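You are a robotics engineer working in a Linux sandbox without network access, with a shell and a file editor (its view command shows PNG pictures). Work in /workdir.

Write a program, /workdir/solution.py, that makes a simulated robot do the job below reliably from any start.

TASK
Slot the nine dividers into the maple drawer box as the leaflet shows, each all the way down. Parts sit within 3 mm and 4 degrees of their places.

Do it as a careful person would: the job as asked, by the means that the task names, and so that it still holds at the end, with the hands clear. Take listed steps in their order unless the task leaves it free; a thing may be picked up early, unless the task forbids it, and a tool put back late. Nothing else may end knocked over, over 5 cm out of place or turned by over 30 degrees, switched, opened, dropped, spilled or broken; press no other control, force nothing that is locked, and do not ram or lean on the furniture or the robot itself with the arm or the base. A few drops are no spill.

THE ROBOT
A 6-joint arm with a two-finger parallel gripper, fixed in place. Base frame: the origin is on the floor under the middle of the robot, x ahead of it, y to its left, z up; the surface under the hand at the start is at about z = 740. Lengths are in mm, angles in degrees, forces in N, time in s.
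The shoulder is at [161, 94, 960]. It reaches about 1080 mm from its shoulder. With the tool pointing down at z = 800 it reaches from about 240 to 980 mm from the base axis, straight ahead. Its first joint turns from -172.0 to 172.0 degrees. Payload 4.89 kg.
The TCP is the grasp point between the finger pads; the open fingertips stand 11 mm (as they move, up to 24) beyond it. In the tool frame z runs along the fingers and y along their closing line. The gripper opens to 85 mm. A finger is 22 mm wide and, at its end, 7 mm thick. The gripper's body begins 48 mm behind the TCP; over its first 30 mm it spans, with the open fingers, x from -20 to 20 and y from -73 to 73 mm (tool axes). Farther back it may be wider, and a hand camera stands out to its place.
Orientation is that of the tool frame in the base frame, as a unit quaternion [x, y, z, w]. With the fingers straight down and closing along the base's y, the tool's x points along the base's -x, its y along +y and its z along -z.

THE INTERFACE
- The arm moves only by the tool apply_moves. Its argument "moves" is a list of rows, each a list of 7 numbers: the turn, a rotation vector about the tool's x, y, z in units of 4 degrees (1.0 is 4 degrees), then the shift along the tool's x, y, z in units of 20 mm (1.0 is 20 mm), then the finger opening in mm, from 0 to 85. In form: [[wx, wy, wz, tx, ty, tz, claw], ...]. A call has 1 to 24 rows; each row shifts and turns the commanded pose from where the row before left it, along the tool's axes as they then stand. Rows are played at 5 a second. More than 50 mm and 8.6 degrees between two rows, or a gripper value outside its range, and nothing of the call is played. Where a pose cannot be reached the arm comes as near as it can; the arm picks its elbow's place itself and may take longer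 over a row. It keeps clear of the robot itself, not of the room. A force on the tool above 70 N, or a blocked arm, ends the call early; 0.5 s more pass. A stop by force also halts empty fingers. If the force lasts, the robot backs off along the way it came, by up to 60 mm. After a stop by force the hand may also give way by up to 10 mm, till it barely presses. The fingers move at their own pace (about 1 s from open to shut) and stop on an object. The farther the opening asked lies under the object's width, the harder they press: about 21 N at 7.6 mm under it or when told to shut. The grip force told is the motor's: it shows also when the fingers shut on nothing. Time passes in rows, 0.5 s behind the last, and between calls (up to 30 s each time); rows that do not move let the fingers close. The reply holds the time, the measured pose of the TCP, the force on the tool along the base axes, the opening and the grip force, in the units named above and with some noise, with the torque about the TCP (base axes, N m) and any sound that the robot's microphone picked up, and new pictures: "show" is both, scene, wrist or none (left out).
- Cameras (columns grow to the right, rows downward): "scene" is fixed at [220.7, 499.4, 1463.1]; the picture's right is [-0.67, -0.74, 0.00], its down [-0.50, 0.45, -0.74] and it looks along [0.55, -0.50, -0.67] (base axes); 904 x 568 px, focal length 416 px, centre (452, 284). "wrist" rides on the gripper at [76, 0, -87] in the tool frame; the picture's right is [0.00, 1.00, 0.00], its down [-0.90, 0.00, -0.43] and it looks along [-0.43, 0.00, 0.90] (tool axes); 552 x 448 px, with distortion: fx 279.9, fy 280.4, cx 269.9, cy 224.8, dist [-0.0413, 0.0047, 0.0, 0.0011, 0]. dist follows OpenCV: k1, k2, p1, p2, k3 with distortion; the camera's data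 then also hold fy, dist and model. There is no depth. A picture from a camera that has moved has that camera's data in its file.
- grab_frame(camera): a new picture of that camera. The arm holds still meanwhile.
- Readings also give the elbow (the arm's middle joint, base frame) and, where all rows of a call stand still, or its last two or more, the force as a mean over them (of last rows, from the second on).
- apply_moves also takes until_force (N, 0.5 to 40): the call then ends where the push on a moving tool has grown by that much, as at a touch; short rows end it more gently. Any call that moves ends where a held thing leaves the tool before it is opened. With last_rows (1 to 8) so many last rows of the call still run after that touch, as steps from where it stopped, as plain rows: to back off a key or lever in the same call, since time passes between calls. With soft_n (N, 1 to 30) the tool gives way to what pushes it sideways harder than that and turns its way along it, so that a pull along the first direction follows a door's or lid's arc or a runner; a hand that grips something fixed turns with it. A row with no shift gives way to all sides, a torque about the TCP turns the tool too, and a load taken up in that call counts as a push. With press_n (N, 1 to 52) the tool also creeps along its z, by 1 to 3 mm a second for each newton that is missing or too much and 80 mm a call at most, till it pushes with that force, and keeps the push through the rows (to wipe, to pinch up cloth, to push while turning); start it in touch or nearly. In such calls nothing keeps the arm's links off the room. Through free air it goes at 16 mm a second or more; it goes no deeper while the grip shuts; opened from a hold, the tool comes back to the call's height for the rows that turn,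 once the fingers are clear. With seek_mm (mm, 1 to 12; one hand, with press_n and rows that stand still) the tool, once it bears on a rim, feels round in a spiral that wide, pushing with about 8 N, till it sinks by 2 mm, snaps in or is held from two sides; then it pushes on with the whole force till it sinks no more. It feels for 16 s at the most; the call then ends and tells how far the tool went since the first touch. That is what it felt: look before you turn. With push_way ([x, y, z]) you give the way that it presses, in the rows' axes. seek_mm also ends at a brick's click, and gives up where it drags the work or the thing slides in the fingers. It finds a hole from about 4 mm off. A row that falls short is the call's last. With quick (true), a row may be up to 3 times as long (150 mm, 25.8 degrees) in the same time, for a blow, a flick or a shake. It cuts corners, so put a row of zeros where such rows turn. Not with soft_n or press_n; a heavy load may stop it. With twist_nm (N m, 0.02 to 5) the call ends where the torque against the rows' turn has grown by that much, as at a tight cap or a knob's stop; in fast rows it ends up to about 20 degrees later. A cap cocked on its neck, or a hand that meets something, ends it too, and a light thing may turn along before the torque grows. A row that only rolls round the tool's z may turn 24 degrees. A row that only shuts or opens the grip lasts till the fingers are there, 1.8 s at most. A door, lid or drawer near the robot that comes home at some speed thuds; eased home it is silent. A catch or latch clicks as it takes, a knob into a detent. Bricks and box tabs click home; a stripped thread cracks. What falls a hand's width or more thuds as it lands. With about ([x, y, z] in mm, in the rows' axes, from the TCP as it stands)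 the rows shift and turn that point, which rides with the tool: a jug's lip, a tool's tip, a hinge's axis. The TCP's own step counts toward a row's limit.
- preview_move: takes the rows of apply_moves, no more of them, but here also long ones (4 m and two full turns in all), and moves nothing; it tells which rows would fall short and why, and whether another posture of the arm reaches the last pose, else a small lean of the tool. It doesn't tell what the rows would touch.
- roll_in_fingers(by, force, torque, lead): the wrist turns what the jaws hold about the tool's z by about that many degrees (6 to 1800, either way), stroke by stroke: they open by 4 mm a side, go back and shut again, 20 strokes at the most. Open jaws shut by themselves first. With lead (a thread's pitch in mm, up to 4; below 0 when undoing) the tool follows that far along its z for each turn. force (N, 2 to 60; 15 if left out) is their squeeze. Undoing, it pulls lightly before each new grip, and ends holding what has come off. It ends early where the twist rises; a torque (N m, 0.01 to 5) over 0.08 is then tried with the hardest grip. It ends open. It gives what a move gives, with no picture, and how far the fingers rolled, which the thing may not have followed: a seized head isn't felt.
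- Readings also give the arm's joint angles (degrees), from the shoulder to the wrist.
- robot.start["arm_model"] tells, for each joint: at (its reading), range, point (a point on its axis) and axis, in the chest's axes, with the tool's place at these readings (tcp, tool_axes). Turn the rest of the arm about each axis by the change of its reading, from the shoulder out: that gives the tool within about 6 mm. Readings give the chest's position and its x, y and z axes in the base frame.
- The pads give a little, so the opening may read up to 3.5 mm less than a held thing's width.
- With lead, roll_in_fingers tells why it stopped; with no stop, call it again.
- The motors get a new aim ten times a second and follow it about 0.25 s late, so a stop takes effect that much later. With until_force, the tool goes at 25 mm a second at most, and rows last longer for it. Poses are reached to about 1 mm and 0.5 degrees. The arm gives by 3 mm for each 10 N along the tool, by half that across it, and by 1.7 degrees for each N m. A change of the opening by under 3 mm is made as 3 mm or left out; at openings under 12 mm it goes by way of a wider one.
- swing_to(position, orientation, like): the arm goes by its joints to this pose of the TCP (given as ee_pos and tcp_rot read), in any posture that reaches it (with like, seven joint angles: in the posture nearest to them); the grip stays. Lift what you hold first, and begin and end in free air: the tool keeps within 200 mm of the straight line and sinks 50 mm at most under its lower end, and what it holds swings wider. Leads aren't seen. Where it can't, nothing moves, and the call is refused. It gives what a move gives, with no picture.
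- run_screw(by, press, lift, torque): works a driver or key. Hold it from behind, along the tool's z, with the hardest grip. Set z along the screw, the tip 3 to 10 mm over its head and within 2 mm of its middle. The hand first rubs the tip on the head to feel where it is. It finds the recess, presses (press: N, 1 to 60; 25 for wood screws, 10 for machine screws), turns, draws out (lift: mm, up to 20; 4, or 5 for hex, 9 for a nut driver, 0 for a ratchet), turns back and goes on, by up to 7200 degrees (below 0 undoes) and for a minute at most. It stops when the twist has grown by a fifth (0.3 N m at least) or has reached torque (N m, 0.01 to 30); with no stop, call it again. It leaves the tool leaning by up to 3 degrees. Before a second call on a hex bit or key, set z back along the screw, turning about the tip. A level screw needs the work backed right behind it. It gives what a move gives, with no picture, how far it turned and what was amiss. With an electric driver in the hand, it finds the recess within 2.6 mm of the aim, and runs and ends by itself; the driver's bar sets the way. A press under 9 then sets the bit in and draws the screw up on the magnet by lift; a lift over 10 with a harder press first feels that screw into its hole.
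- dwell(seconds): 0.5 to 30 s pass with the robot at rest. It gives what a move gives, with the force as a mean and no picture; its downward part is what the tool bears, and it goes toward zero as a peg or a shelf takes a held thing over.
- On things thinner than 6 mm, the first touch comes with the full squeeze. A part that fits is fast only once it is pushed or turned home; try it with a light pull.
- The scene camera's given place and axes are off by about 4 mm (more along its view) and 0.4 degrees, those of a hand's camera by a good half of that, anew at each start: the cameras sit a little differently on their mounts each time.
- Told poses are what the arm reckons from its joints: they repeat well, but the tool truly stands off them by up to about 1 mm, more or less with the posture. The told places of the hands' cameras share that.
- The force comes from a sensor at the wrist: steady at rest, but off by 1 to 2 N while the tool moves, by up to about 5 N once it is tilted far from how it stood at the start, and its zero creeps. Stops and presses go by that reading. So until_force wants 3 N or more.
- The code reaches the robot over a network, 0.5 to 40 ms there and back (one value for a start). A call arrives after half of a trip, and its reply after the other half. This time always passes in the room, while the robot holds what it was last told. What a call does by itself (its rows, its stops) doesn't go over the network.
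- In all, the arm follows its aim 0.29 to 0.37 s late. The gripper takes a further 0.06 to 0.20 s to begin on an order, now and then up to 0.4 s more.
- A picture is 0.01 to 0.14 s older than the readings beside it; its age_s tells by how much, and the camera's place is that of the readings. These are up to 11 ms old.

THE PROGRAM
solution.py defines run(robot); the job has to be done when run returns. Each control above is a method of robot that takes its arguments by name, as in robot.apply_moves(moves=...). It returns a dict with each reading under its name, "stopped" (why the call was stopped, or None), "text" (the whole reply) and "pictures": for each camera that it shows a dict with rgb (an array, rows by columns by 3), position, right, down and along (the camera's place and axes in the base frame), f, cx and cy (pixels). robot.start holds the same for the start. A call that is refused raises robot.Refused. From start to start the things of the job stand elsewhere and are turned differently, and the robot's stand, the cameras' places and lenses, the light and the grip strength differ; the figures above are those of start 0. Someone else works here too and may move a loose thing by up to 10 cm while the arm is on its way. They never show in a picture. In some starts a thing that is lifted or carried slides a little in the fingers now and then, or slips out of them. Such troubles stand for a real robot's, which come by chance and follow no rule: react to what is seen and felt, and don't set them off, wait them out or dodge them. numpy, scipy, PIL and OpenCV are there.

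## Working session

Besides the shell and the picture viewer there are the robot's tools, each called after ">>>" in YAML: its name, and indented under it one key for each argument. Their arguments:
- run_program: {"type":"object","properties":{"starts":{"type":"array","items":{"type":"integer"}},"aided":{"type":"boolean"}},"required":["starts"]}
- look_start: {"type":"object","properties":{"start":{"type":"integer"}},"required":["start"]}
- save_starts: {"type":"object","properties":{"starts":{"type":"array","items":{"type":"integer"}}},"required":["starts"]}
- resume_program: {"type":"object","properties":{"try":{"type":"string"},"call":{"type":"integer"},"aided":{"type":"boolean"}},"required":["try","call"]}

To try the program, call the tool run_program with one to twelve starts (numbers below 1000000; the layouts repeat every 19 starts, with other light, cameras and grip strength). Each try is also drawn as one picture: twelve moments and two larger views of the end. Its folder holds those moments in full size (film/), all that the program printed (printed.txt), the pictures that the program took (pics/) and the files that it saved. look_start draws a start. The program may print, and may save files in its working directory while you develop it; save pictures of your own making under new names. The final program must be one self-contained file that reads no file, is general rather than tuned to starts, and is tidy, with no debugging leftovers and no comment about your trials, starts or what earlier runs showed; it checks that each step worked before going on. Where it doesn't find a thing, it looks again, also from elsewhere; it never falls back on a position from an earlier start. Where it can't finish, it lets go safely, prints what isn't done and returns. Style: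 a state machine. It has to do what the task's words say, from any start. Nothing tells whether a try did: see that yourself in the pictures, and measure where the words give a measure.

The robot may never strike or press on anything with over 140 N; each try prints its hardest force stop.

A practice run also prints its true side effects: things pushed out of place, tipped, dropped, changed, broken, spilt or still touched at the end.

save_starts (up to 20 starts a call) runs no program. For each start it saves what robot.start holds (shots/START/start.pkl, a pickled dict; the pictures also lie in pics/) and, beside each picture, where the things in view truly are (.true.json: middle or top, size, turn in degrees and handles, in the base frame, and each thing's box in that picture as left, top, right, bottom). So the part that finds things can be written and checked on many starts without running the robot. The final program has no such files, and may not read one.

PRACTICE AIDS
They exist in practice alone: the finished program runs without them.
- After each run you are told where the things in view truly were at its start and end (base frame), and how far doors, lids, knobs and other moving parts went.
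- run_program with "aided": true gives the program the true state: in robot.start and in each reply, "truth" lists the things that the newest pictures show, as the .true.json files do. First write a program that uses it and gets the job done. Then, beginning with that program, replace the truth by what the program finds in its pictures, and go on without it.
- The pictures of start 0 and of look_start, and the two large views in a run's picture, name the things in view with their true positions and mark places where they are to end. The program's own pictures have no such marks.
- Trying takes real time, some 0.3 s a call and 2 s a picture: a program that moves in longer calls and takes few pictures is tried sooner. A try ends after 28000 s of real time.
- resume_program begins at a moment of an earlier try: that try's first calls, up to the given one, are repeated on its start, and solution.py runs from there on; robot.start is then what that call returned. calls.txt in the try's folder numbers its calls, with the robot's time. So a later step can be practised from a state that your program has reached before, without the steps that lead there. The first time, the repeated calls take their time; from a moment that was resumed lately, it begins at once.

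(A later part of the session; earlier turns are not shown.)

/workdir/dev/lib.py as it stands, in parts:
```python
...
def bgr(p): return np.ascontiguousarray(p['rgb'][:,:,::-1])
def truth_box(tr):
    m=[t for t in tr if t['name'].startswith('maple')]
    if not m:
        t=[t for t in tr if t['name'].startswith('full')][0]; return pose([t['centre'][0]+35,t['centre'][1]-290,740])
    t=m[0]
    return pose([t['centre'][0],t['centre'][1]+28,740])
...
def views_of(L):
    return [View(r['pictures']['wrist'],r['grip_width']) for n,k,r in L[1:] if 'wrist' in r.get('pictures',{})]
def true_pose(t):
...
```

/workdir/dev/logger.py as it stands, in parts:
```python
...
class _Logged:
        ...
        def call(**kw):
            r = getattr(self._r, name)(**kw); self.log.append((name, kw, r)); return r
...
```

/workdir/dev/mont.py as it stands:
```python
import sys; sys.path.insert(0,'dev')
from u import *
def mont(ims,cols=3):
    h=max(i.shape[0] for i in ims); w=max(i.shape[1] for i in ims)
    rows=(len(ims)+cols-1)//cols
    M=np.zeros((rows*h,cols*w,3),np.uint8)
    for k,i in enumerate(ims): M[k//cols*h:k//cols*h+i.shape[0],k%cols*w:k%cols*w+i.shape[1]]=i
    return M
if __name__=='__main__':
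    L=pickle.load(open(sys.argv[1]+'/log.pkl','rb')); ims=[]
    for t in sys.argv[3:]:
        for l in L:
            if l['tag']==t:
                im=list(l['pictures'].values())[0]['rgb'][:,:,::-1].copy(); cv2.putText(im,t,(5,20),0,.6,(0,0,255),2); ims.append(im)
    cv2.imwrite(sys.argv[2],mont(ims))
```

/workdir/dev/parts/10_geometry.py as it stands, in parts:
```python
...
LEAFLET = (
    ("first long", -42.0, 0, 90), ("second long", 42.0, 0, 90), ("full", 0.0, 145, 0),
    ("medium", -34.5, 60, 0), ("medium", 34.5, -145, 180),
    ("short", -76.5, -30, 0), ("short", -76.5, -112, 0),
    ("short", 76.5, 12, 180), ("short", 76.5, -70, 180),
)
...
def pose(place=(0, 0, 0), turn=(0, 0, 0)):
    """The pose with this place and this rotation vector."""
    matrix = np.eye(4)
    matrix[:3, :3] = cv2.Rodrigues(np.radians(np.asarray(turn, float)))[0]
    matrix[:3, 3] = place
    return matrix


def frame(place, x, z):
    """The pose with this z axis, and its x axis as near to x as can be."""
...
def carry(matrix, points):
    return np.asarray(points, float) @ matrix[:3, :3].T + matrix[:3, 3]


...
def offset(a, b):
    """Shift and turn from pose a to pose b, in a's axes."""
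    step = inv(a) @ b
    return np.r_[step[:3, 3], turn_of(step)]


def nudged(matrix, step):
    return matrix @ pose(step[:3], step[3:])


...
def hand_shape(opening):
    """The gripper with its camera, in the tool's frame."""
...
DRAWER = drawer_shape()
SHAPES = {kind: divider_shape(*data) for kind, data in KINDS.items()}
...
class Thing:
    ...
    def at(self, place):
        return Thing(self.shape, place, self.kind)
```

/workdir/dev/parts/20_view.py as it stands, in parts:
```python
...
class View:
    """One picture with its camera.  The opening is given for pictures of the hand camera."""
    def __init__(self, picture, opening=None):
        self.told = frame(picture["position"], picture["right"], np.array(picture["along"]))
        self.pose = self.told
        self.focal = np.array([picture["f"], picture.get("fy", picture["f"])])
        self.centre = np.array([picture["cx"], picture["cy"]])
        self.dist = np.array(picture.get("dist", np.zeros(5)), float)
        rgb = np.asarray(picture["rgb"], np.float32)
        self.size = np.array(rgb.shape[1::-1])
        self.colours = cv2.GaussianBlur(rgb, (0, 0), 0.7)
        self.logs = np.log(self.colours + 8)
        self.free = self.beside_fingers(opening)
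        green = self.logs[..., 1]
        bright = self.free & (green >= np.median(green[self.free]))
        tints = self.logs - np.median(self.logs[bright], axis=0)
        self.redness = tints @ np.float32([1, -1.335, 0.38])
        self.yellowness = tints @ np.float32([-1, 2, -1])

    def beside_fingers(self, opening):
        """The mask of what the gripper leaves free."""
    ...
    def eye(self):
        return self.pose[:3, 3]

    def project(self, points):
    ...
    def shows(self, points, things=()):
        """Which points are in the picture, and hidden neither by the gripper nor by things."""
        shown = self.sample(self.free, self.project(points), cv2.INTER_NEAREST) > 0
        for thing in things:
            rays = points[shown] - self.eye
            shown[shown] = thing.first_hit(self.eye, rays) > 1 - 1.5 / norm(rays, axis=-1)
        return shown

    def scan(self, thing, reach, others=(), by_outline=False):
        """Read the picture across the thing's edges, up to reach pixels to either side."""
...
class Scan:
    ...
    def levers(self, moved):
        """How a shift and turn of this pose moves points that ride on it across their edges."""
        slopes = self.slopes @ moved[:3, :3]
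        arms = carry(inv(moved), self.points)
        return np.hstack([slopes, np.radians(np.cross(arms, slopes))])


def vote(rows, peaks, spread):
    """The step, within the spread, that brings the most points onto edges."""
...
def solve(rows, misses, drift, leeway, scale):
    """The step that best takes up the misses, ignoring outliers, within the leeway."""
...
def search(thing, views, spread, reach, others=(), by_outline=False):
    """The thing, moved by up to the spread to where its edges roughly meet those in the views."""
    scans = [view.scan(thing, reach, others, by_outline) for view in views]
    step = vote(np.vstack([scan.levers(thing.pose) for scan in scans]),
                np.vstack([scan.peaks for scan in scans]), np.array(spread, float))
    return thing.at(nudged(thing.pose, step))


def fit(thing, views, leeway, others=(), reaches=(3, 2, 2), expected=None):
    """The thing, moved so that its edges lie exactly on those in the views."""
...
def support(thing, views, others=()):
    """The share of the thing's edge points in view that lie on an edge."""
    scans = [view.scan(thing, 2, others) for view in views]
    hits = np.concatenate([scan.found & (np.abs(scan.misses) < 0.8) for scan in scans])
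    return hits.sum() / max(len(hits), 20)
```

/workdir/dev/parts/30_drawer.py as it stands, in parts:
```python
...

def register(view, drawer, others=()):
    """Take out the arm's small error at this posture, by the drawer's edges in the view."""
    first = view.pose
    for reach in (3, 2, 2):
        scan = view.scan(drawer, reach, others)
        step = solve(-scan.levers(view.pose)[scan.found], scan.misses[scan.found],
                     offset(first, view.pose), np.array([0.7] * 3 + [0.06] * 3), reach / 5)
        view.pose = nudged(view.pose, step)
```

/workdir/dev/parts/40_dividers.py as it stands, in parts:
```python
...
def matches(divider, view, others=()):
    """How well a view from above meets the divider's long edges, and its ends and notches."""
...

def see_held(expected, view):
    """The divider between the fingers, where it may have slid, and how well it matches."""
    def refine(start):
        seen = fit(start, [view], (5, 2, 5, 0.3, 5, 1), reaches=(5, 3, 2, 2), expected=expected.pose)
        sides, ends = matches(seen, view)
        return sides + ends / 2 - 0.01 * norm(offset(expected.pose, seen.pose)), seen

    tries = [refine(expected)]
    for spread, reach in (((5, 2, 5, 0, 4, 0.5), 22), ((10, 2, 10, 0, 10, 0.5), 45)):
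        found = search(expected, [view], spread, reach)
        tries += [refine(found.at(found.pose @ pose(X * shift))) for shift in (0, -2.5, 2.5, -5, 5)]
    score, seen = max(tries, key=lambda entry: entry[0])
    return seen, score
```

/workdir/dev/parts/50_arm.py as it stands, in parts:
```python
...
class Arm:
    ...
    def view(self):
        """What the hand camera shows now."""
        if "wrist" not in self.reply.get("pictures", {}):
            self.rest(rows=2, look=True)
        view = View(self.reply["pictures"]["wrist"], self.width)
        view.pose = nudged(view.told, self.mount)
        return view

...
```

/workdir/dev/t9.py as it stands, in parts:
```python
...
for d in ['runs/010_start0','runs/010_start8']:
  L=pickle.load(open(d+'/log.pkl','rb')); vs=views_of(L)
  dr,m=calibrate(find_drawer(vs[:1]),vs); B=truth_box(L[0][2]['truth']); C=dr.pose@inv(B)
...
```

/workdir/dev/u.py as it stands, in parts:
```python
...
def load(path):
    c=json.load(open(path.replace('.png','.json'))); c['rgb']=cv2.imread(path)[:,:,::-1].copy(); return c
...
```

```bash
cd /workdir && sed -n '76,150p' runs/011_start0/trace.txt | cut -c1-170 | sed 's/the force on the tool changed.*got/F/'; cat > dev/show.py <<'E'
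"""show.py run call.. : wrist pictures of these calls"""
from lib import *
L=pickle.load(open(sys.argv[1]+'/log.pkl','rb'))
if len(sys.argv)==2:
    for i,(n,k,r) in enumerate(L):
        if r.get('pictures'): print(i,r.get('time_s'),np.round(r.get('ee_pos',0)),end='; ')
else:
    ims=[]
    for i in map(int,sys.argv[2:]):
        for p in L[i][2]['pictures'].values():
            im=bgr(p).copy(); cv2.putText(im,str(i),(5,20),0,.6,(0,0,255),2); ims.append(im)
    cv2.imwrite('v/t.png',mont(ims,3))
E
python3 dev/show.py runs/011_start0
```

```text
bring None [ 0.63  0.12 -0.92] [-0.02  0.05  0.02]
held [ 0.   -0.03  0.44  0.   -0.18 -0.01] 1.31 6.1
drawer [-0.01  0.18  0.56  0.01 -0.   -0.01] 0.92
misses [ 0.84 -2.11 -0.53  0.83  1.46  0.86]
bring None [ 0.59 -0.08 -1.04] [ 0.01  0.07 -0.01]
held [ 0.04 -0.01  0.22  0.01 -0.11 -0.01] 1.26 6.1
drawer [-0.15  0.04  0.48  0.01 -0.01  0.  ] 0.93
misses [ 0.21  0.8  -0.86  0.21  0.45  0.83]
bring None [ 0.96 -0.08 -1.22] [-0.01  0.15  0.  ]
held [-0.03  0.01  0.22 -0.   -0.03  0.01] 1.29 6.1
drawer [-0.17  0.01  0.78  0.02 -0.02 -0.01] 0.92
misses [-0.63  0.01  0.75 -0.63 -0.31 -0.08]
== INSERT 1 111.3
bring None [ 0.45  0.1  -0.97] [-0.03  0.04  0.  ]
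held [ 0.09  0.01 -0.04  0.   -0.1   0.01] 1.28 6.1
drawer [-0.13  0.19  0.7   0.02 -0.01 -0.02] 0.89
in [ 0.23 -0.48 -0.42  0.23 -0.72 -0.53]
bring None [-0.53 -0.4   4.62] [0.21 0.14 0.  ]
held [-0.47 -0.03  0.23  0.01  0.16  0.02] 1.31 6.1
drawer [-0.13 -0.07  0.67  0.01 -0.03 -0.02] 0.97
in [ 0.   -0.69  0.69 -0.   -0.84  1.25]
== RELEASE 1 116.6
released [ 0.05 -0.66 -0.18  0.08  0.02  0.01] (np.float64(0.9384570946230847), np.float64(0.8913577575605162))
== PLAN 2 120.4
== LOCATE 2 120.4
locate [-0.02 -0.22 -0.01  0.   -0.01  0.02] 0.89 0.67 [ 74.  -0.  18. 180.   0.  -0.]
== GRASP 2 124.8
grasp 6.1 [ 0.33 -1.8   0.37] [ 0.03 -0.18  0.2   0.01  0.09  0.09]
== CARRY 2 131.1
carried None [625.3 400.7 879.8] []
held [-0.49 -0.9  -0.15  0.09 -0.18 -0.04] 1.23 6.1
carried None [659.7 253.8 880.5] []
held [-0.04 -0.33 -0.39  0.04  0.06  0.17] 1.3 6.1
== ALIGN 2 135.0
held [-0.01 -0.17 -0.06  0.02 -0.    0.09] 1.31 6.1
drawer [-0.35 -0.35 -0.21  0.01 -0.    0.  ] 0.98
misses [ 0.33  0.42 18.86  0.33  1.25 18.38]
bring None [ 0.74 -0.32 -1.07] [0.1  0.12 0.02]
held [-0.02  0.04 -0.1  -0.   -0.09 -0.01] 1.29 6.1
drawer [ 0.08 -0.31  0.09  0.   -0.    0.02] 0.96
misses [-0.35 -0.69 -0.12 -0.35  0.11 -0.27]
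== INSERT 2 136.7
bring None [ 1.02  0.05 -0.66] [0.   0.18 0.01]
held [ 0.08  0.04  0.63  0.    0.23 -0.02] 1.22 6.1
drawer [-0.24 -0.34 -0.3   0.   -0.   -0.  ] 0.94
in [-0.13  0.94  2.17 -0.14 -0.4   0.19]
bring None [ 0.01 -0.17  3.43] [-0.05  0.24  0.01]
held [-0.46 -0.02  2.73 -0.    1.21  0.01] 0.89 6.1
drawer [-0.31 -0.67  0.22  0.   -0.    0.  ] 0.95
in [-0.85  0.08  4.01 -0.88 -0.57  0.05]
== ALIGN 2 145.3
held [ 0.58  0.07 -1.97 -0.   -0.83 -0.02] 1.25 6.1
drawer [-0.29 -0.26 -0.14  0.01 -0.   -0.01] 0.9
misses [-0.27  0.33  2.58 -0.27 -0.54  2.93]
bring None [ 0.9  -0.27 -0.92] [ 0.09  0.16 -0.02]
held [-0.04  0.05 -0.38 -0.   -0.01 -0.03] 1.26 6.1
drawer [-0.06 -0.23 -0.24  0.    0.   -0.01] 0.92
misses [-0.21 -1.33 -1.05 -0.21 -0.23 -0.37]
bring None [ 0.92 -0.1  -1.69] [ 0.02  0.2  -0.01]
held [-0.06  0.01 -0.22  0.    0.02 -0.  ] 1.36 6.1
drawer [-0.36 -0.61 -0.3   0.01 -0.    0.  ] 0.97
misses [ 0.19 -0.56  0.57  0.19  0.59 -0.11]
== INSERT 2 148.1
bring None [ 1.16 -0.07 -0.54] [0.02 0.1  0.  ]
held [-0.19  0.01  1.1  -0.    0.51  0.  ] 1.09 6.1
drawer [-0.3  -0.52 -0.13  0.01 -0.   -0.  ] 0.95
in [-0.45  0.84  3.64 -0.48 -0.03 -0.33]
== ALIGN 2 151.7
held [ 0.23 -0.01 -1.09 -0.02 -0.64 -0.  ] 1.15 6.1
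drawer [-0.31 -0.49 -0.19  0.01 -0.   -0.  ] 0.94
misses [ 2.03  0.61  5.28  2.03 -0.17  4.22]
bring None [ 0.71 -0.59 -0.71] [ 0.14  0.12 -0.01]
held [-0.03  0.14 -0.43 -0.01 -0.04 -0.07] 1.27 6.1
drawer [-0.18 -0.36 -0.43  0.01 -0.    0.  ] 0.96
misses [-0.34  1.14 -1.2  -0.35 -0.01 -0.33]
0 0.0 [ 501. -279. 1098.]; 1 None 0; 2 6.2 [ 721.  120. 1026.]; 3 11.4 [ 750. -137. 1020.]; 4 13.6 [ 776. -290. 1024.]; 5 16.1 [ 724. -402.  996.]; 6 18.6 [ 591. -264. 1030.]; 7 21.3 [ 588.  -13. 1017.]; 8 23.6 [ 494.  110. 1027.]; 9 26.0 [ 589.  232. 1017.]; 10 28.7 [ 590.  484. 1030.]; 11 30.6 [ 677.  562. 1002.]; 12 32.8 [ 776.  479. 1025.]; 13 34.9 [ 749.  329. 1020.]; 14 39.4 [715. 171. 993.]; 16 47.6 [716.  50. 993.]; 18 64.8 [561. 116. 904.]; 22 73.2 [561. 117. 904.]; 23 75.5 [691. 118. 904.]; 24 77.6 [693. 117. 863.]; 25 79.5 [692. 117. 851.]; 26 83.1 [693. 118. 798.]; 28 87.1 [692. 118. 878.]; 29 89.5 [526. 128. 904.]; 33 97.9 [526. 129. 904.]; 35 106.3 [777.  93. 904.]; 36 108.4 [777.  92. 862.]; 37 109.9 [776.  92. 862.]; 38 111.3 [777.  91. 862.]; 39 113.2 [777.  92. 850.]; 40 116.6 [778.  92. 798.]; 42 120.4 [776.  92. 878.]; 43 124.8 [627. 400. 880.]; 47 132.8 [625. 401. 880.]; 48 135.0 [660. 254. 880.]; 49 136.7 [660. 255. 862.]; 50 138.5 [660. 255. 851.]; 51 142.1 [660. 255. 798.]; 52 145.3 [660. 255. 864.]; 53 146.7 [660. 255. 862.]; 54 148.1 [659. 255. 862.]; 55 149.9 [659. 254. 851.]; 56 151.7 [659. 255. 866.]; 57 153.1 [662. 255. 862.]; 58 154.6 [662. 255. 863.]; 59 156.0 [660. 255. 862.]; 60 157.4 [662. 255. 863.]; 61 159.2 [661. 255. 851.]; 62 161.2 [660. 255. 828.]; 63 163.6 [662. 255. 870.]; 64 165.1 [667. 254. 865.]; 65 166.4 [668. 254. 866.]; 66 167.9 [667. 254. 865.]; 67 169.5 [668. 253. 856.]; 68 172.0 [668. 255. 821.]; 69 175.0 [668. 254. 880.]; 70 176.6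 [677. 255. 870.]; 71 178.2 [688. 256. 868.]; 72 179.6 [687. 255. 869.]; 73 181.0 [688. 256. 869.]; 74 182.4 [688. 256. 869.]; 75 183.9 [688. 256. 870.]; 76 185.6 [687. 256. 858.]; 77 187.8 [688. 256. 832.]; 78 190.2 [687. 256. 875.]; 79 191.6 [687. 254. 871.]; 80 193.4 [686. 254. 858.]; 81 195.7 [686. 255. 832.]; 82 198.3 [685. 255. 875.]; 83 199.7 [690. 254. 869.]; 84 201.1 [688. 255. 870.]; 85 202.5 [692. 256. 870.]; 86 203.9 [692. 254. 871.]; 87 205.4 [692. 255. 870.]; 88 206.8 [694. 255. 872.]; 89 208.5 [693. 254. 861.]; 90 210.3 [693. 254. 882.]; 91 211.7 [692. 255. 873.]; 92 213.1 [692. 255. 872.]; 93 214.5 [693. 254. 872.]; 94 216.0 [692. 256. 873.]; 95 217.4 [692. 254. 873.]; 96 219.2 [693. 255. 861.]; 97 221.6 [694. 255. 833.]; 98 224.2 [693. 255. 877.]; 
```

```bash
cd /workdir && python3 dev/show.py runs/011_start0 49 50 51 55 62 65; python3 - <<'E'
import pickle
L=pickle.load(open('/workdir/runs/011_start0/log.pkl','rb'))
for i in (47,48,49,50,51,52,54,55,56,57,60,61,62,63,64,65,66):
    print(i,[ (t['centre'],t['foot_top_z'],t['tilt']) for t in L[i][2].get('truth',[]) if 'full' in t['name']],L[i][2]['ee_pos'])
E
```

```text
47 [([700.0, 401.0, 862.0], [834.0, 890.0], 1)] [625.3, 400.7, 879.8]
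48 [([735.0, 254.0, 863.0], [834.0, 892.0], 0)] [659.7, 253.8, 880.5]
49 [([735.0, 255.0, 845.0], [816.0, 873.0], 0)] [660.2, 254.9, 862.3]
50 [([735.0, 255.0, 834.0], [805.0, 863.0], 1)] [659.9, 255.0, 851.4]
51 [([735.0, 255.0, 780.0], [752.0, 808.0], 0)] [660.1, 255.2, 798.1]
52 [([735.0, 255.0, 846.0], [818.0, 875.0], 0)] [659.7, 255.3, 864.3]
54 [([734.0, 255.0, 844.0], [816.0, 873.0], 0)] [659.1, 254.7, 862.2]
55 [([734.0, 255.0, 834.0], [805.0, 862.0], 0)] [659.0, 254.5, 851.2]
56 [([734.0, 255.0, 849.0], [820.0, 877.0], 0)] [659.2, 254.9, 866.4]
57 [([737.0, 255.0, 844.0], [815.0, 872.0], 0)] [661.9, 255.0, 861.8]
60 [([737.0, 255.0, 845.0], [817.0, 873.0], 0)] [661.5, 255.0, 862.8]
61 [([736.0, 255.0, 835.0], [804.0, 866.0], 1)] [661.0, 255.2, 851.2]
62 [([734.0, 256.0, 821.0], [776.0, 866.0], 8)] [660.5, 255.2, 828.3]
63 [([735.0, 255.0, 863.0], [818.0, 908.0], 8)] [661.7, 255.0, 870.3]
64 [([740.0, 254.0, 854.0], [815.0, 892.0], 5)] [666.7, 254.0, 864.9]
65 [([741.0, 254.0, 856.0], [815.0, 896.0], 6)] [667.8, 254.0, 865.9]
66 [([741.0, 255.0, 858.0], [813.0, 903.0], 8)] [667.4, 254.2, 865.0]
```

View /workdir/v/t.png

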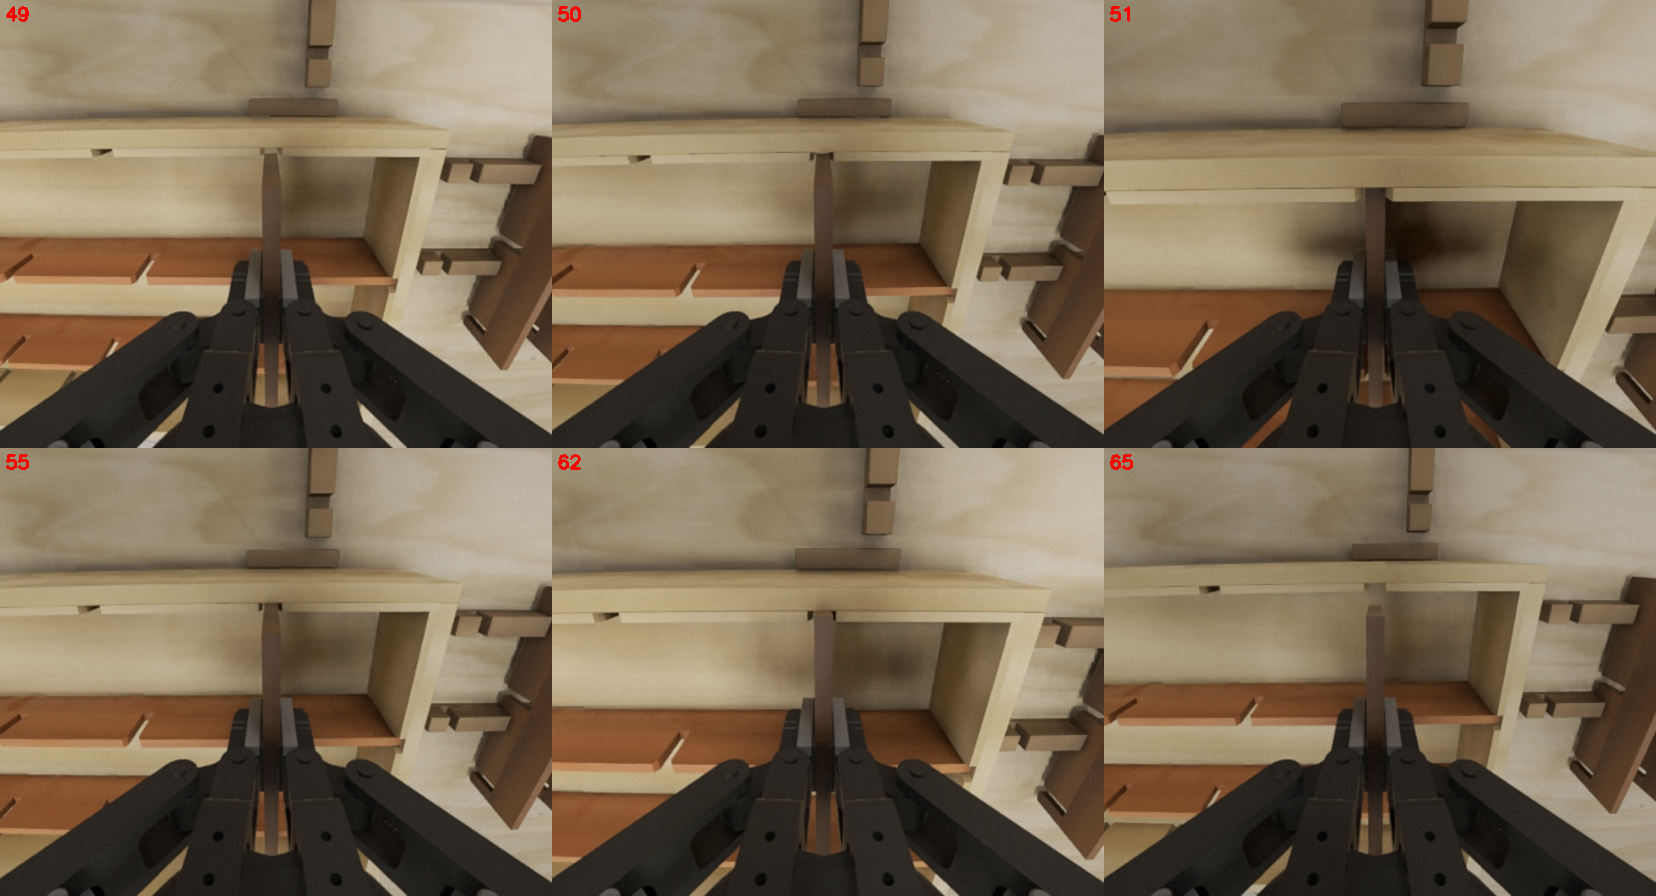

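```bash
cd /workdir && cat > dev/t13.py <<'E'
from lib import *
ims=[]
for run,ks in (('008_start0',(0,2,4,8)),('008_start8',(1,2,3,7)),('009_start5',(0,2,3,4)),('009_start10',(1,2,5,7))):
    L=pickle.load(open(f'runs/{run}/log.pkl','rb'))
    for k in ks:
        l=[l for l in L if l['tag']==f'hovers{k}']
        if not l: continue
        l=l[0]; v=View(l['pictures']['scene']); c=v.project(np.array(l['ee_pos'])-Z*20).astype(int)
        im=cv2.getRectSubPix(bgr(l['pictures']['scene']),(220,150),tuple(map(float,c))); ims.append(cv2.resize(im,None,fx=2.2,fy=2.2,interpolation=cv2.INTER_CUBIC))
cv2.imwrite('v/t.png',mont(ims,4))
for k in range(19):
    p=pickle.load(open(f'shots/{k}/start.pkl','rb'))['pictures']['scene']; print(k,np.round(p['position']),round(p['f']),end='; ')
E
python3 dev/t13.py; grep -h "HAND" runs/00[89]_*/printed.txt | cut -c1-220
```

```text
0 [ 221.  499. 1463.] 416; 1 [ 401.  650. 1463.] 366; 2 [  51. -650. 1463.] 436; 3 [ 221.  650. 1303.] 303; 4 [ 221. -499. 1303.] 359; 5 [ 221. -649. 1303.] 391; 6 [ 400. -499. 1463.] 415; 7 [ 220.  499. 1463.] 368; 8 [ 221.  500. 1463.] 413; 9 [  51. -649. 1464.] 395; 10 [  51. -650. 1463.] 455; 11 [ 220. -499. 1303.] 394; 12 [  51. -649. 1303.] 401; 13 [ 221.  500. 1463.] 418; 14 [ 221. -499. 1303.] 412; 15 [ 401. -499. 1463.] 437; 16 [ 400.  649. 1463.] 424; 17 [ 401. -500. 1463.] 305; 18 [ 220. -649. 1463.] 355; ## HAND 1 lift [ 0.62  0.28 -0.3 ] {'name': 'long divider', 'centre': [525.0, 110.0, 867.0], 'size': [446.0, 6.0, 56.0], 'yaw': 90.0, 'tilt': 1, 'foot_top_z': [839.0, 895.0]} 6.1 52.4
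## HAND 1 lift [-0.05 -0.55  0.2 ] {'name': 'long divider', 'centre': [626.0, 10.0, 867.0], 'size': [446.0, 6.0, 56.0], 'yaw': 90.0, 'tilt': 1, 'foot_top_z': [839.0, 895.0]} 5.9 52.2
## HAND 8 lost [-5.25 26.9  93.  ] {'name': 'short cross divider', 'centre': [880.0, -400.0, 773.0], 'size': [97.0, 6.0, 56.0], 'yaw': 0.0, 'tilt': 0, 'foot_top_z': [745.0, 801.0]} 0.0 270.4
## HAND 1 hover [ 2.15 -0.39 -0.59] {'name': 'long divider', 'centre': [926.0, 111.0, 845.0], 'size': [446.0, 6.0, 56.0], 'yaw': -90.0, 'tilt': 0, 'foot_top_z': [816.0, 873.0]} 6.0 60.4
## HAND 2 lost [ 0.45 -0.1  93.5 ] {'name': 'full cross divider', 'centre': [700.0, 450.0, 773.0], 'size': [250.0, 6.0, 56.0], 'yaw': 0.0, 'tilt': 0, 'foot_top_z': [745.0, 801.0]} 0.0 81.4
## HAND 6 lost [ -44.22 -111.52  124.31] {'name': 'short cross divider', 'centre': [625.0, -411.0, 743.0], 'size': [97.0, 6.0, 56.0], 'yaw': 67.0, 'tilt': 90, 'foot_top_z': [740.0, 746.0]} 0.0 200.7
## HAND 4 hover [-0.56  0.53  3.63] {'name': 'medium cross divider', 'centre': [820.0, -35.0, 841.0], 'size': [181.0, 6.0, 56.0], 'yaw': -180.0, 'tilt': 4, 'foot_top_z': [806.0, 876.0]} 6.1 156.6
## HAND 0 hover [-0.29 -0.43  3.  ] {'name': 'long divider', 'centre': [743.0, 110.0, 842.0], 'size': [446.0, 6.0, 56.0], 'yaw': -90.0, 'tilt': 0, 'foot_top_z': [814.0, 871.0]} 5.9 26.5
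## HAND 7 hover [-2.   -0.04 -0.1 ] {'name': 'short cross divider', 'centre': [862.0, 172.0, 845.0], 'size': [97.0, 6.0, 56.0], 'yaw': -180.0, 'tilt': 0, 'foot_top_z': [817.0, 873.0]} 6.1 245.3
```

View /workdir/v/t.png

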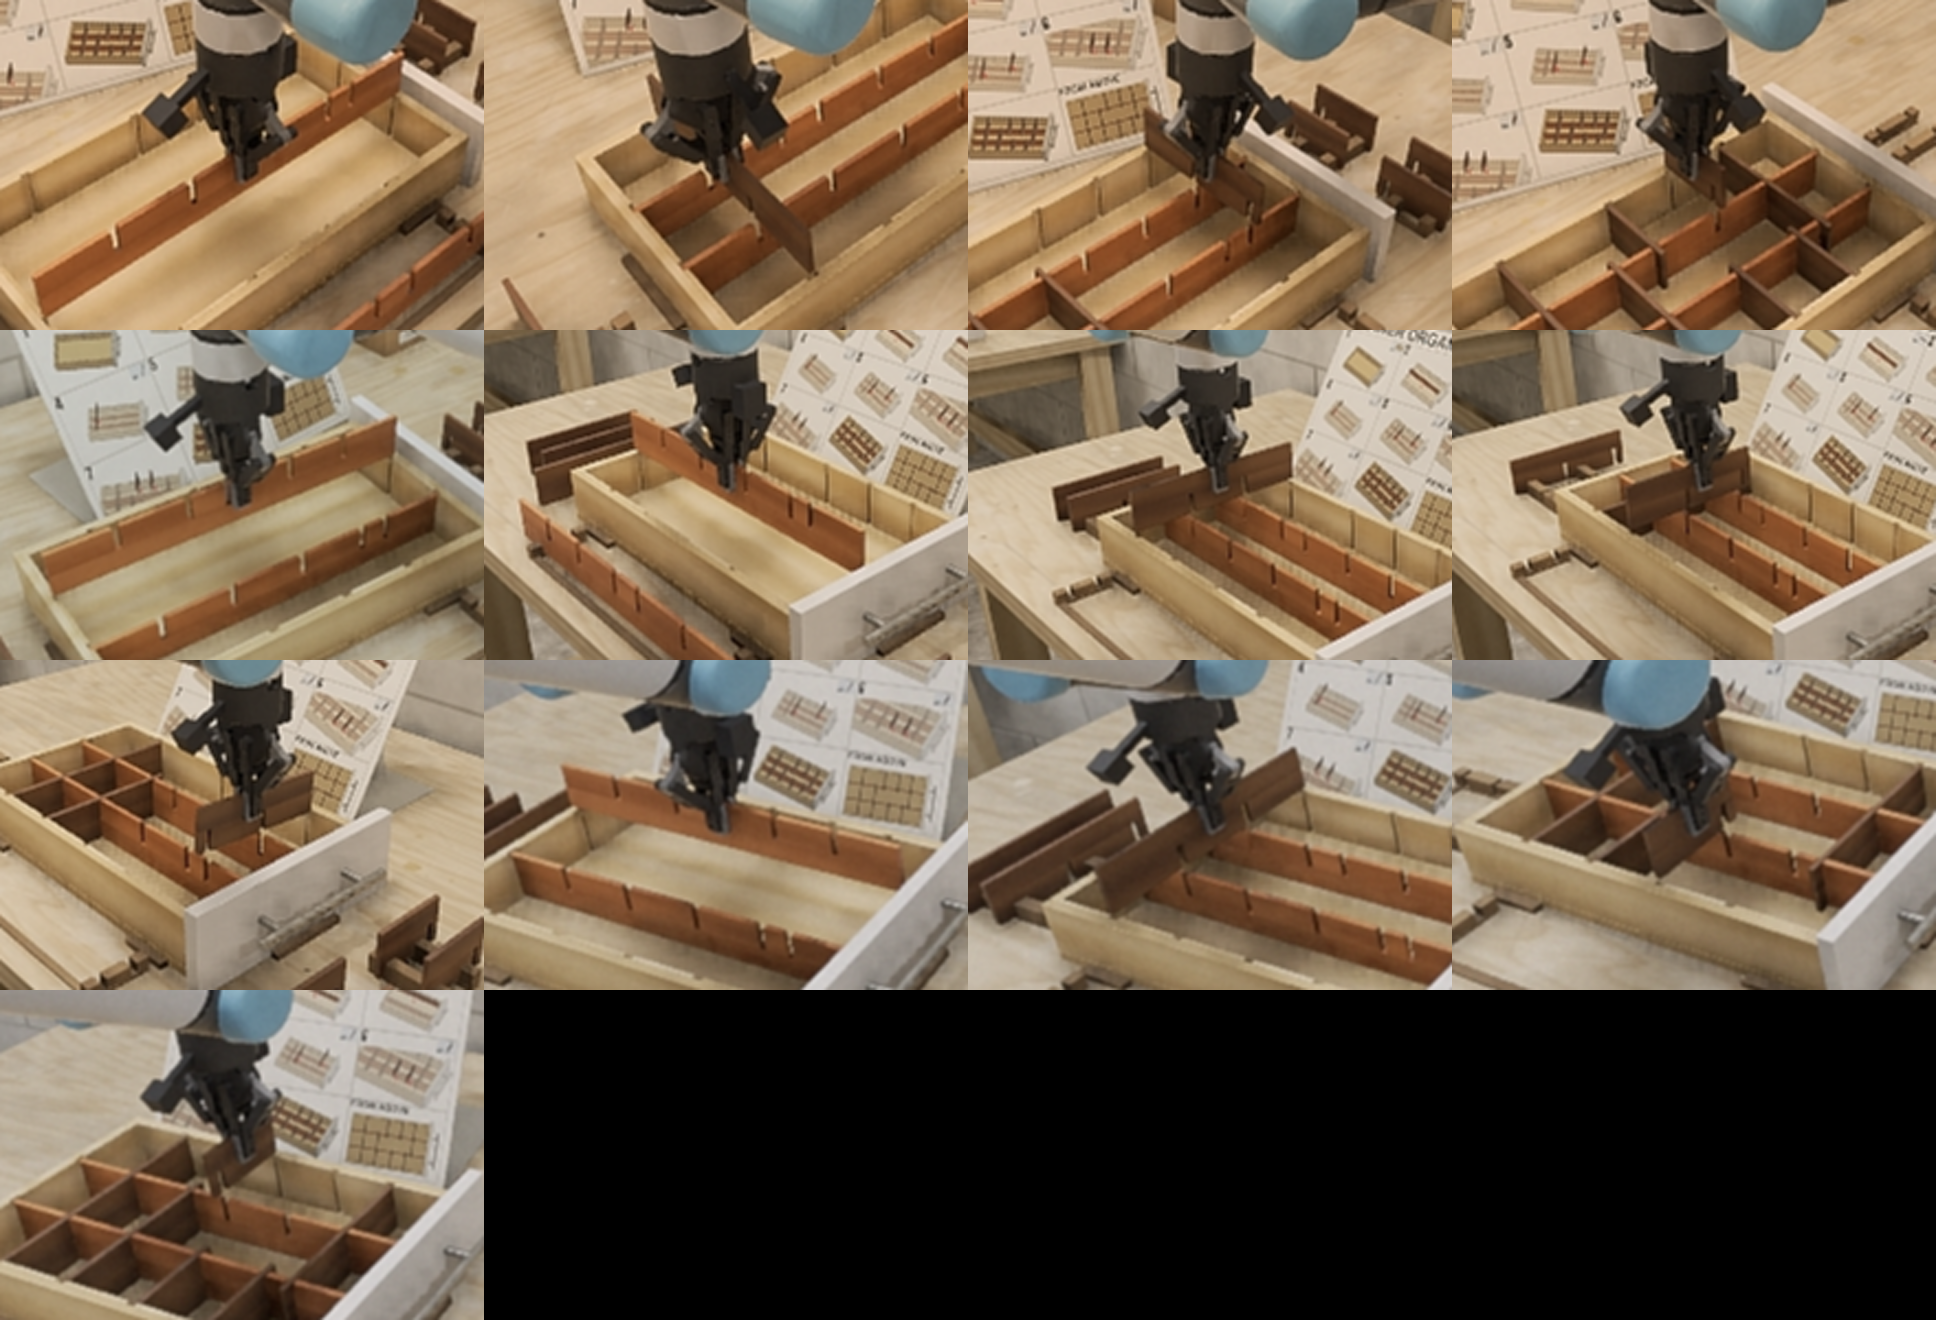

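```bash
cd /workdir && python3 - <<'E'
p='dev/parts/30_drawer.py'; s=open(p).read()
old=s[s.index('def register'):]
new='''def scan_all(view, marks, reach, others=()):
    return [view.scan(mark, reach, [thing for thing in (*marks, *others) if thing is not mark])
            for mark in marks]


def register(view, marks, others=(), leeway=(0.7, 0.06), reaches=(3, 2, 2)):
    """Take the small errors out of a camera's pose, by the edges of things whose place is known."""
    first = view.pose
    for reach in reaches:
        scans = scan_all(view, marks, reach, others)
        step = solve(-np.vstack([scan.levers(view.pose)[scan.found] for scan in scans]),
                     np.concatenate([scan.misses[scan.found] for scan in scans]),
                     offset(first, view.pose), np.repeat(leeway, 3), reach / 5)
        view.pose = nudged(view.pose, step)


def true_camera(view, marks):
    """The pose of the fixed camera, by the things whose place is known."""
    scans = scan_all(view, marks, 12)
    step = vote(-np.vstack([scan.levers(view.pose) for scan in scans]),
                np.vstack([scan.peaks for scan in scans]), np.array([6, 6, 14, 0.9, 0.9, 0.9]))
    view.pose = nudged(view.pose, step)
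    register(view, marks, (), (5, 0.4), (3, 2, 2, 1.5))
    return view.pose


'''
s=s.replace(old,new); open(p,'w').write(s)
p='dev/parts/40_dividers.py'; s=open(p).read()
old=s[s.index('def see_held'):]
new='''def see_held(expected, wrist, scene, others, hand):
    """The divider between the fingers, where it may have slid, and how well it matches.

    The hand camera shows where its end or a notch is, the fixed camera its height and tilt.
    """
    scene.screens = [hand]
    views = [wrist, scene]

    def refine(start):
        seen = fit(start, views, (3, 2, 3, 0.2, 2, 0.3), others, (3, 2, 2), expected.pose)
        sides, ends = matches(seen, wrist, others)
        score = (sides + ends / 2 + sum(matches(seen, scene, others)) / 2) / 2.5
        return score - 0.003 * norm(offset(expected.pose, seen.pose)), seen

    tries = [refine(expected)]
    swing = np.degrees(np.arctan(30 / expected.shape.high[0]))
    for spread, reach in (((4, 1, 5, 0, 4, 0), 18), ((12, 1, 18, 0, swing, 0), 40)):
        found = search(expected, views, spread, reach, others)
        tries += [refine(found.at(found.pose @ pose(X * shift))) for shift in (0, -2, 2)]
    score, seen = max(tries, key=lambda entry: entry[0])
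    return seen, score


'''
s=s.replace(old,new); open(p,'w').write(s)
p='dev/parts/20_view.py'; s=open(p).read()
s=s.replace('''        self.free = self.beside_fingers(opening)
''','''        self.free = self.beside_fingers(opening)
        self.screens = []
''').replace("        for thing in things:\n            rays = points[shown]","        for thing in (*self.screens, *things):\n            rays = points[shown]")
open(p,'w').write(s)
E
cat > dev/t14.py <<'E'
from lib import *
import os
kinds=['first long','second long','full','medium','medium','short','short','short','short']
if not os.path.exists('dev/hov2.pkl'):
  D=[]; H={(d,k):(p,vp,Tp,t) for d,k,p,vp,Tp,t in pickle.load(open('dev/hov.pkl','rb'))}
  for d in sorted(glob.glob('runs/00[89]_*')):
    L=pickle.load(open(d+'/log.pkl','rb')); B=truth_box(L[0]['truth']); b=Thing(DRAWER,B)
    S=[l for l in L if l['tag'].startswith('hovers')]
    if not S: continue
    rel=[('second long',-209,0,-90),('full',-35,290,0),('medium',-35,390,0),('medium',-35,340,0),('short',45,-410,0),('short',45,-355,0),('short',-105,-410,0),('short',-105,-355,0)]
    loose=[Thing(SHAPES[a],B@pose((x,y,33),Z*t),a) for a,x,y,t in rel]
    v=View(S[0]['pictures']['scene']); cam=true_camera(v,[b]+loose); print(d,offset(v.told,cam),support(b,[v]).round(2))
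    for l in S:
        k=int(l['tag'][6:])
        if (d[5:],k) in H: D.append((d[5:],k,*H[d[5:],k],l['pictures']['scene'],cam,B,pose(l['ee_pos'],Rotation.from_quat(l['tcp_rot']).as_rotvec(degrees=True))))
  pickle.dump(D,open('dev/hov2.pkl','wb'))
D=pickle.load(open('dev/hov2.pkl','rb')); rng=np.random.default_rng(1)
for amp in (0.2,1,2):
    R={};t0=time.time()
    for d,k,p,vp,Tp,t,sp,cam,B,tool in D:
        if k==3: continue
        v=View(p,6); v.pose=vp; s=View(sp); s.pose=cam
        others=[Thing(DRAWER,B)]+[Thing(SHAPES[a[0]],B@pose([a[1],a[2],40],[0,0,a[3]]),a[0]) for a in LEAFLET[:k]]
        E=Thing(SHAPES[kinds[k]],nudged(Tp,rng.uniform(-1,1,6)*amp*(4,.3,4,0,4,0)),kinds[k])
        f,sc=see_held(E,v,s,others,Thing(hand_shape(6),tool)); e=offset(Tp,f.pose); sg=np.sign(carry(inv(Tp),v.eye)[0]); e[[0,4]]*=sg
        row=np.r_[e[0]-np.radians(e[4])*28,e[1],e[2],e[4],e[5],sc]
        if abs(row[0])>1.2 or abs(row[3])>1: print('     ',d,k,row,t['tilt'])
        R.setdefault(kinds[k][-4:],[]).append(row)
    print(amp,round(time.time()-t0,1))
    for k,r in R.items():
        r=np.array(r); m=np.median(r,0); print('  ',k,len(r),m,1.48*np.median(abs(r-m),0),r[:,5].min().round(2))
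E
python3 dev/t14.py
```

```text
runs/008_start0 [-3.63 -1.5  -5.25  0.27  0.32 -0.41] 0.79
runs/008_start1 [ 1.55  0.03  0.1  -0.04  0.02  0.34] 0.85
runs/008_start2 [-2.07 -0.88 -2.27 -0.46 -0.02 -0.25] 0.86
runs/008_start3 [-2.3  -1.5  -5.44 -0.3   0.14  0.2 ] 0.84
runs/008_start4 [ 1.86 -1.39 -1.98 -0.24  0.41 -0.18] 0.81
runs/008_start8 [-3.23  1.33  1.28  0.3   0.43  0.29] 0.83
runs/009_start10 [-2.03 -4.   -3.6  -0.09  0.17 -0.22] 0.86
runs/009_start11 [ 2.16 -4.5  -7.88 -0.36  0.01  0.12] 0.87
runs/009_start12 [-3.22 -2.36 -1.61 -0.   -0.2  -0.31] 0.73
runs/009_start13 [-0.58 -0.5  -3.71  0.16 -0.14 -0.21] 0.76
runs/009_start5 [ -2.82   0.37 -10.88  -0.66  -0.22  -0.21] 0.87
runs/009_start6 [ 0.33  0.03 -5.26  0.16 -0.27  0.09] 0.86
runs/009_start7 [-1.61 -0.73 -7.15 -0.24 -0.16 -0.23] 0.79
runs/009_start9 [-3.41 -2.43 -1.76 -0.1  -0.13 -0.32] 0.85
      008_start1 7 [-1.17  0.16  0.58  1.28 -0.03  0.89] 0
      008_start2 4 [-0.72  0.02  1.08  1.27  0.07  0.64] 0
      008_start4 0 [ 1.85 -0.52  0.06  0.1  -0.17  0.68] 0
      008_start4 1 [ 1.76 -0.14 -2.65  0.01  0.17  0.61] 0
      009_start10 7 [-1.12 -1.5   0.94  1.65  0.03  0.78] 0
      009_start11 7 [-0.99 -1.69  0.16  1.01 -0.01  0.73] 0
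      009_start5 4 [ 2.31  0.09  1.05 -3.75 -0.    0.75] 4
      009_start7 8 [-0.83 -0.47  2.03  1.63 -0.09  0.71] 0
0.2 16.9
   long 27 [ 0.06 -0.15  1.04  0.11  0.03  0.72] [0.49 0.53 0.71 0.22 0.12 0.04] 0.57
   dium 11 [ 0.08 -0.07  1.08  0.4   0.01  0.73] [0.65 0.25 0.89 0.35 0.1  0.04] 0.64
   hort 35 [ 0.37  0.14  1.15  0.19 -0.01  0.78] [0.35 0.54 0.78 0.4  0.09 0.08] 0.61
      008_start1 7 [-1.15  0.15  0.75  1.31 -0.01  0.89] 0
      008_start2 4 [-0.74  0.04  1.08  1.39  0.06  0.63] 0
      008_start2 5 [ 0.43 -0.03  0.59  1.46  0.02  0.77] 0
      008_start4 1 [ 1.75 -0.13 -2.63  0.02  0.16  0.6 ] 0
      009_start10 7 [-1.35 -1.49  1.04  1.88  0.02  0.78] 0
      009_start12 1 [-0.22  0.62  0.66  1.2   0.07  0.67] 0
      009_start5 4 [ 2.31  0.08  1.05 -3.75  0.    0.75] 4
      009_start7 5 [-1.12  0.14  1.61  1.96 -0.03  0.7 ] 0
      009_start7 7 [-1.22  0.49  2.73  0.98 -0.08  0.58] 0
1 16.4
   long 27 [ 0.07 -0.15  1.04  0.14  0.04  0.72] [0.47 0.5  0.69 0.24 0.11 0.05] 0.6
   dium 11 [-0.07 -0.04  1.14  0.51  0.02  0.71] [0.65 0.18 0.85 0.17 0.07 0.05] 0.63
   hort 35 [ 0.28  0.14  1.2   0.17 -0.01  0.78] [0.49 0.52 0.56 0.37 0.09 0.08] 0.58
      008_start0 7 [ 0.89  0.38  2.94 -2.39 -0.05  0.6 ] 0
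      008_start1 7 [-1.4   0.12  0.92  1.58  0.02  0.83] 0
      008_start2 4 [-0.3   0.18  1.22  1.88 -0.02  0.75] 0
      008_start2 5 [ 0.35 -0.03  0.45  1.51 -0.01  0.77] 0
      008_start3 5 [ 1.2   0.29  1.   -2.55 -0.05  0.73] 0
      008_start3 7 [-1.92 -0.72  1.9   2.56 -0.15  0.7 ] 0
      008_start4 0 [ 1.82 -0.49  0.1   0.14 -0.19  0.67] 0
      008_start4 1 [ 3.87 -0.13 -2.55 -0.    0.13  0.61] 0
      008_start4 6 [-2.8   0.15  2.25  4.28  0.    0.55] 0
      009_start10 4 [-0.28 -0.65  1.51  1.33  0.02  0.72] 0
      009_start10 7 [-1.76 -1.52  0.88  2.21  0.04  0.75] 0
      009_start10 8 [-0.84 -1.45  0.37  1.51  0.07  0.72] 0
      009_start11 7 [-1.17 -1.72 -0.02  1.18  0.02  0.74] 0
      009_start13 5 [-0.27  0.3   3.3   1.25 -0.02  0.7 ] 0
      009_start5 4 [ 1.89  0.12  1.16 -3.37 -0.02  0.74] 4
      009_start7 5 [ 1.02  0.17  0.87 -1.92 -0.03  0.64] 0
      009_start7 6 [ 0.9   0.43  1.43 -2.16 -0.03  0.76] 0
      009_start7 7 [ 0.68  0.54  2.44 -2.15 -0.13  0.64] 0
      009_start7 8 [-0.78 -0.44  1.78  1.12 -0.13  0.66] 0
      009_start9 7 [ 1.36 -0.36  1.71 -1.92  0.1   0.72] 0
2 15.8
   long 27 [ 0.1  -0.14  1.07  0.15  0.02  0.7 ] [0.49 0.52 0.79 0.17 0.09 0.05] 0.56
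   dium 11 [ 0.08 -0.01  1.33  0.68 -0.02  0.74] [0.54 0.28 1.04 0.53 0.09 0.02] 0.63
   hort 35 [0.27 0.12 1.03 0.29 0.   0.75] [0.62 0.49 1.   0.99 0.07 0.06] 0.55
```

```bash
cd /workdir && cat > dev/t15.py <<'E'
from lib import *
L=pickle.load(open(sys.argv[1]+'/log.pkl','rb'))
P=lambda r: pose(r['ee_pos'],Rotation.from_quat(r['tcp_rot']).as_rotvec(degrees=True))
cam=lambda r: frame(r['pictures']['wrist']['position'],r['pictures']['wrist']['right'],np.array(r['pictures']['wrist']['along']))
has=lambda r:'wrist' in r.get('pictures',{}) and 'ee_pos' in r
C=np.mean([offset(np.eye(4),inv(P(r))@cam(r)) for n,k,r in L if has(r)],0); C=pose(C[:3],C[3:])
print('told vs cam',np.std([offset(P(r),cam(r)@inv(C)) for n,k,r in L if has(r)],0))
for i in range(int(sys.argv[2]),int(sys.argv[3])):
    (n,k,r),p=L[i],L[i-1][2]
    if has(r) and has(p) and not r['stopped']:
        M=np.eye(4)
        for row in k['moves']: M=M@pose(np.array(row[3:6])*20,np.array(row[:3])*4)
        a,b=cam(p)@inv(C),cam(r)@inv(C)
        print(i,len(k['moves']),'cmd',offset(np.eye(4),M),'err',offset(a@M,b))
print(L[24][2]['pictures']['wrist']['right'],L[24][2]['pictures']['wrist']['position'],L[24][2]['pictures']['wrist'].get('age_s'))
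E
python3 dev/t15.py runs/011_start0 20 62
```

```text
told vs cam [0.22 0.22 0.15 0.05 0.05 0.04]
23 7 cmd [  0.62 130.01   0.4    0.06   0.63  -0.  ] err [ 0.19 -0.32  0.34 -0.34 -0.27  0.03]
24 6 cmd [ 0.06  1.06 41.18  0.33 -0.01 -0.06] err [-0.46  0.42 -0.42  0.02  0.36  0.06]
25 5 cmd [ 0.17 -0.12 11.56 -0.02 -0.35 -0.09] err [ 0.09 -0.35 -0.31 -0.05 -0.21 -0.21]
26 14 cmd [ 0.28  0.01 55.57  0.07  0.42  0.09] err [ 0.14  0.26 -2.29  0.2  -0.06 -0.  ]
29 8 cmd [  10.95 -166.75  -25.7    -1.29   -0.23    0.08] err [ 0.04  0.36  0.08  0.06  0.11 -0.06]
36 6 cmd [ 1.13  0.58 42.   -0.12 -0.34 -0.05] err [-0.79 -0.37  0.47  0.33  0.01 -0.46]
37 3 cmd [ 0.7   0.22  0.11 -0.32  0.18  0.46] err [-0.19  0.51  0.28 -0.38 -0.11  0.02]
38 3 cmd [ 0.03 -0.33 -0.09  0.39  0.22 -0.04] err [ 0.59 -0.14 -0.45 -0.03  0.12  0.06]
39 5 cmd [-0.6   0.11 11.37  0.02 -0.11 -0.04] err [-0.05 -0.7   0.54 -0.01  0.11  0.05]
40 13 cmd [-0.03  0.41 54.53  0.02 -0.01 -0.03] err [-0.61 -0.73 -2.75  0.01 -0.22  0.04]
43 18 cmd [-308.37  151.21   -2.4    -0.62   -0.97   90.04] err [-1.23 -0.51  0.5  -0.19  0.02 -0.03]
48 7 cmd [ -34.29 -146.3    -3.18    1.05   -0.41   -0.03] err [ 0.03 -0.37 -0.36  0.04  0.02 -0.02]
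49 4 cmd [-0.34  0.9  18.48 -0.26  0.11  0.19] err [-0.11 -0.17  0.01  0.25 -0.12 -0.21]
50 5 cmd [ 0.37 -0.23 10.76 -0.24  0.04  0.19] err [-0.12  0.34  0.09 -0.13 -0.23  0.31]
51 14 cmd [ 0.19 -0.3  55.59  0.12  0.45 -0.31] err [-0.16  0.4  -2.29 -0.06  0.3   0.16]
52 12 cmd [  0.41   0.41 -67.95   0.     0.     0.  ] err [ 0.72 -0.16  1.55 -0.04  0.15  0.04]
53 3 cmd [ 0.3  -0.29  2.86  0.11 -0.08 -0.2 ] err [-0.32  0.16  0.24 -0.08  0.15 -0.28]
54 3 cmd [ 0.35 -0.38 -0.51  0.08 -0.16  0.25] err [-0.    0.15 -0.39  0.22 -0.15 -0.27]
55 5 cmd [-0.36  0.19 11.03 -0.23  0.16  0.26] err [ 0.44 -0.34 -0.15 -0.15 -0.4   0.2 ]
56 5 cmd [  0.     0.09 -15.33   0.     0.     0.  ] err [-0.05  0.14  0.16 -0.    0.03 -0.02]
57 3 cmd [-2.23  0.12  4.43  0.17  0.24 -0.18] err [-0.45 -0.14  0.4   0.22  0.16  0.19]
58 3 cmd [ 0.51  0.05 -0.5  -0.21 -0.2  -0.26] err [-0.33  0.09 -0.36 -0.17 -0.08 -0.24]
59 3 cmd [ 0.53  0.05  0.54  0.16 -0.08  0.25] err [ 1.07 -0.03  0.36 -0.16  0.15  0.27]
60 3 cmd [-0.99  0.15 -0.67  0.18  0.02 -0.28] err [-0.28 -0.02 -0.39  0.09 -0.13 -0.12]
61 5 cmd [ 0.06 -0.13 11.6  -0.09  0.31  0.16] err [ 0.25  0.46 -0.09  0.1  -0.15 -0.13]
[ 1. -0. -0.] [692.9 192.8 950.3] 0.033
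```

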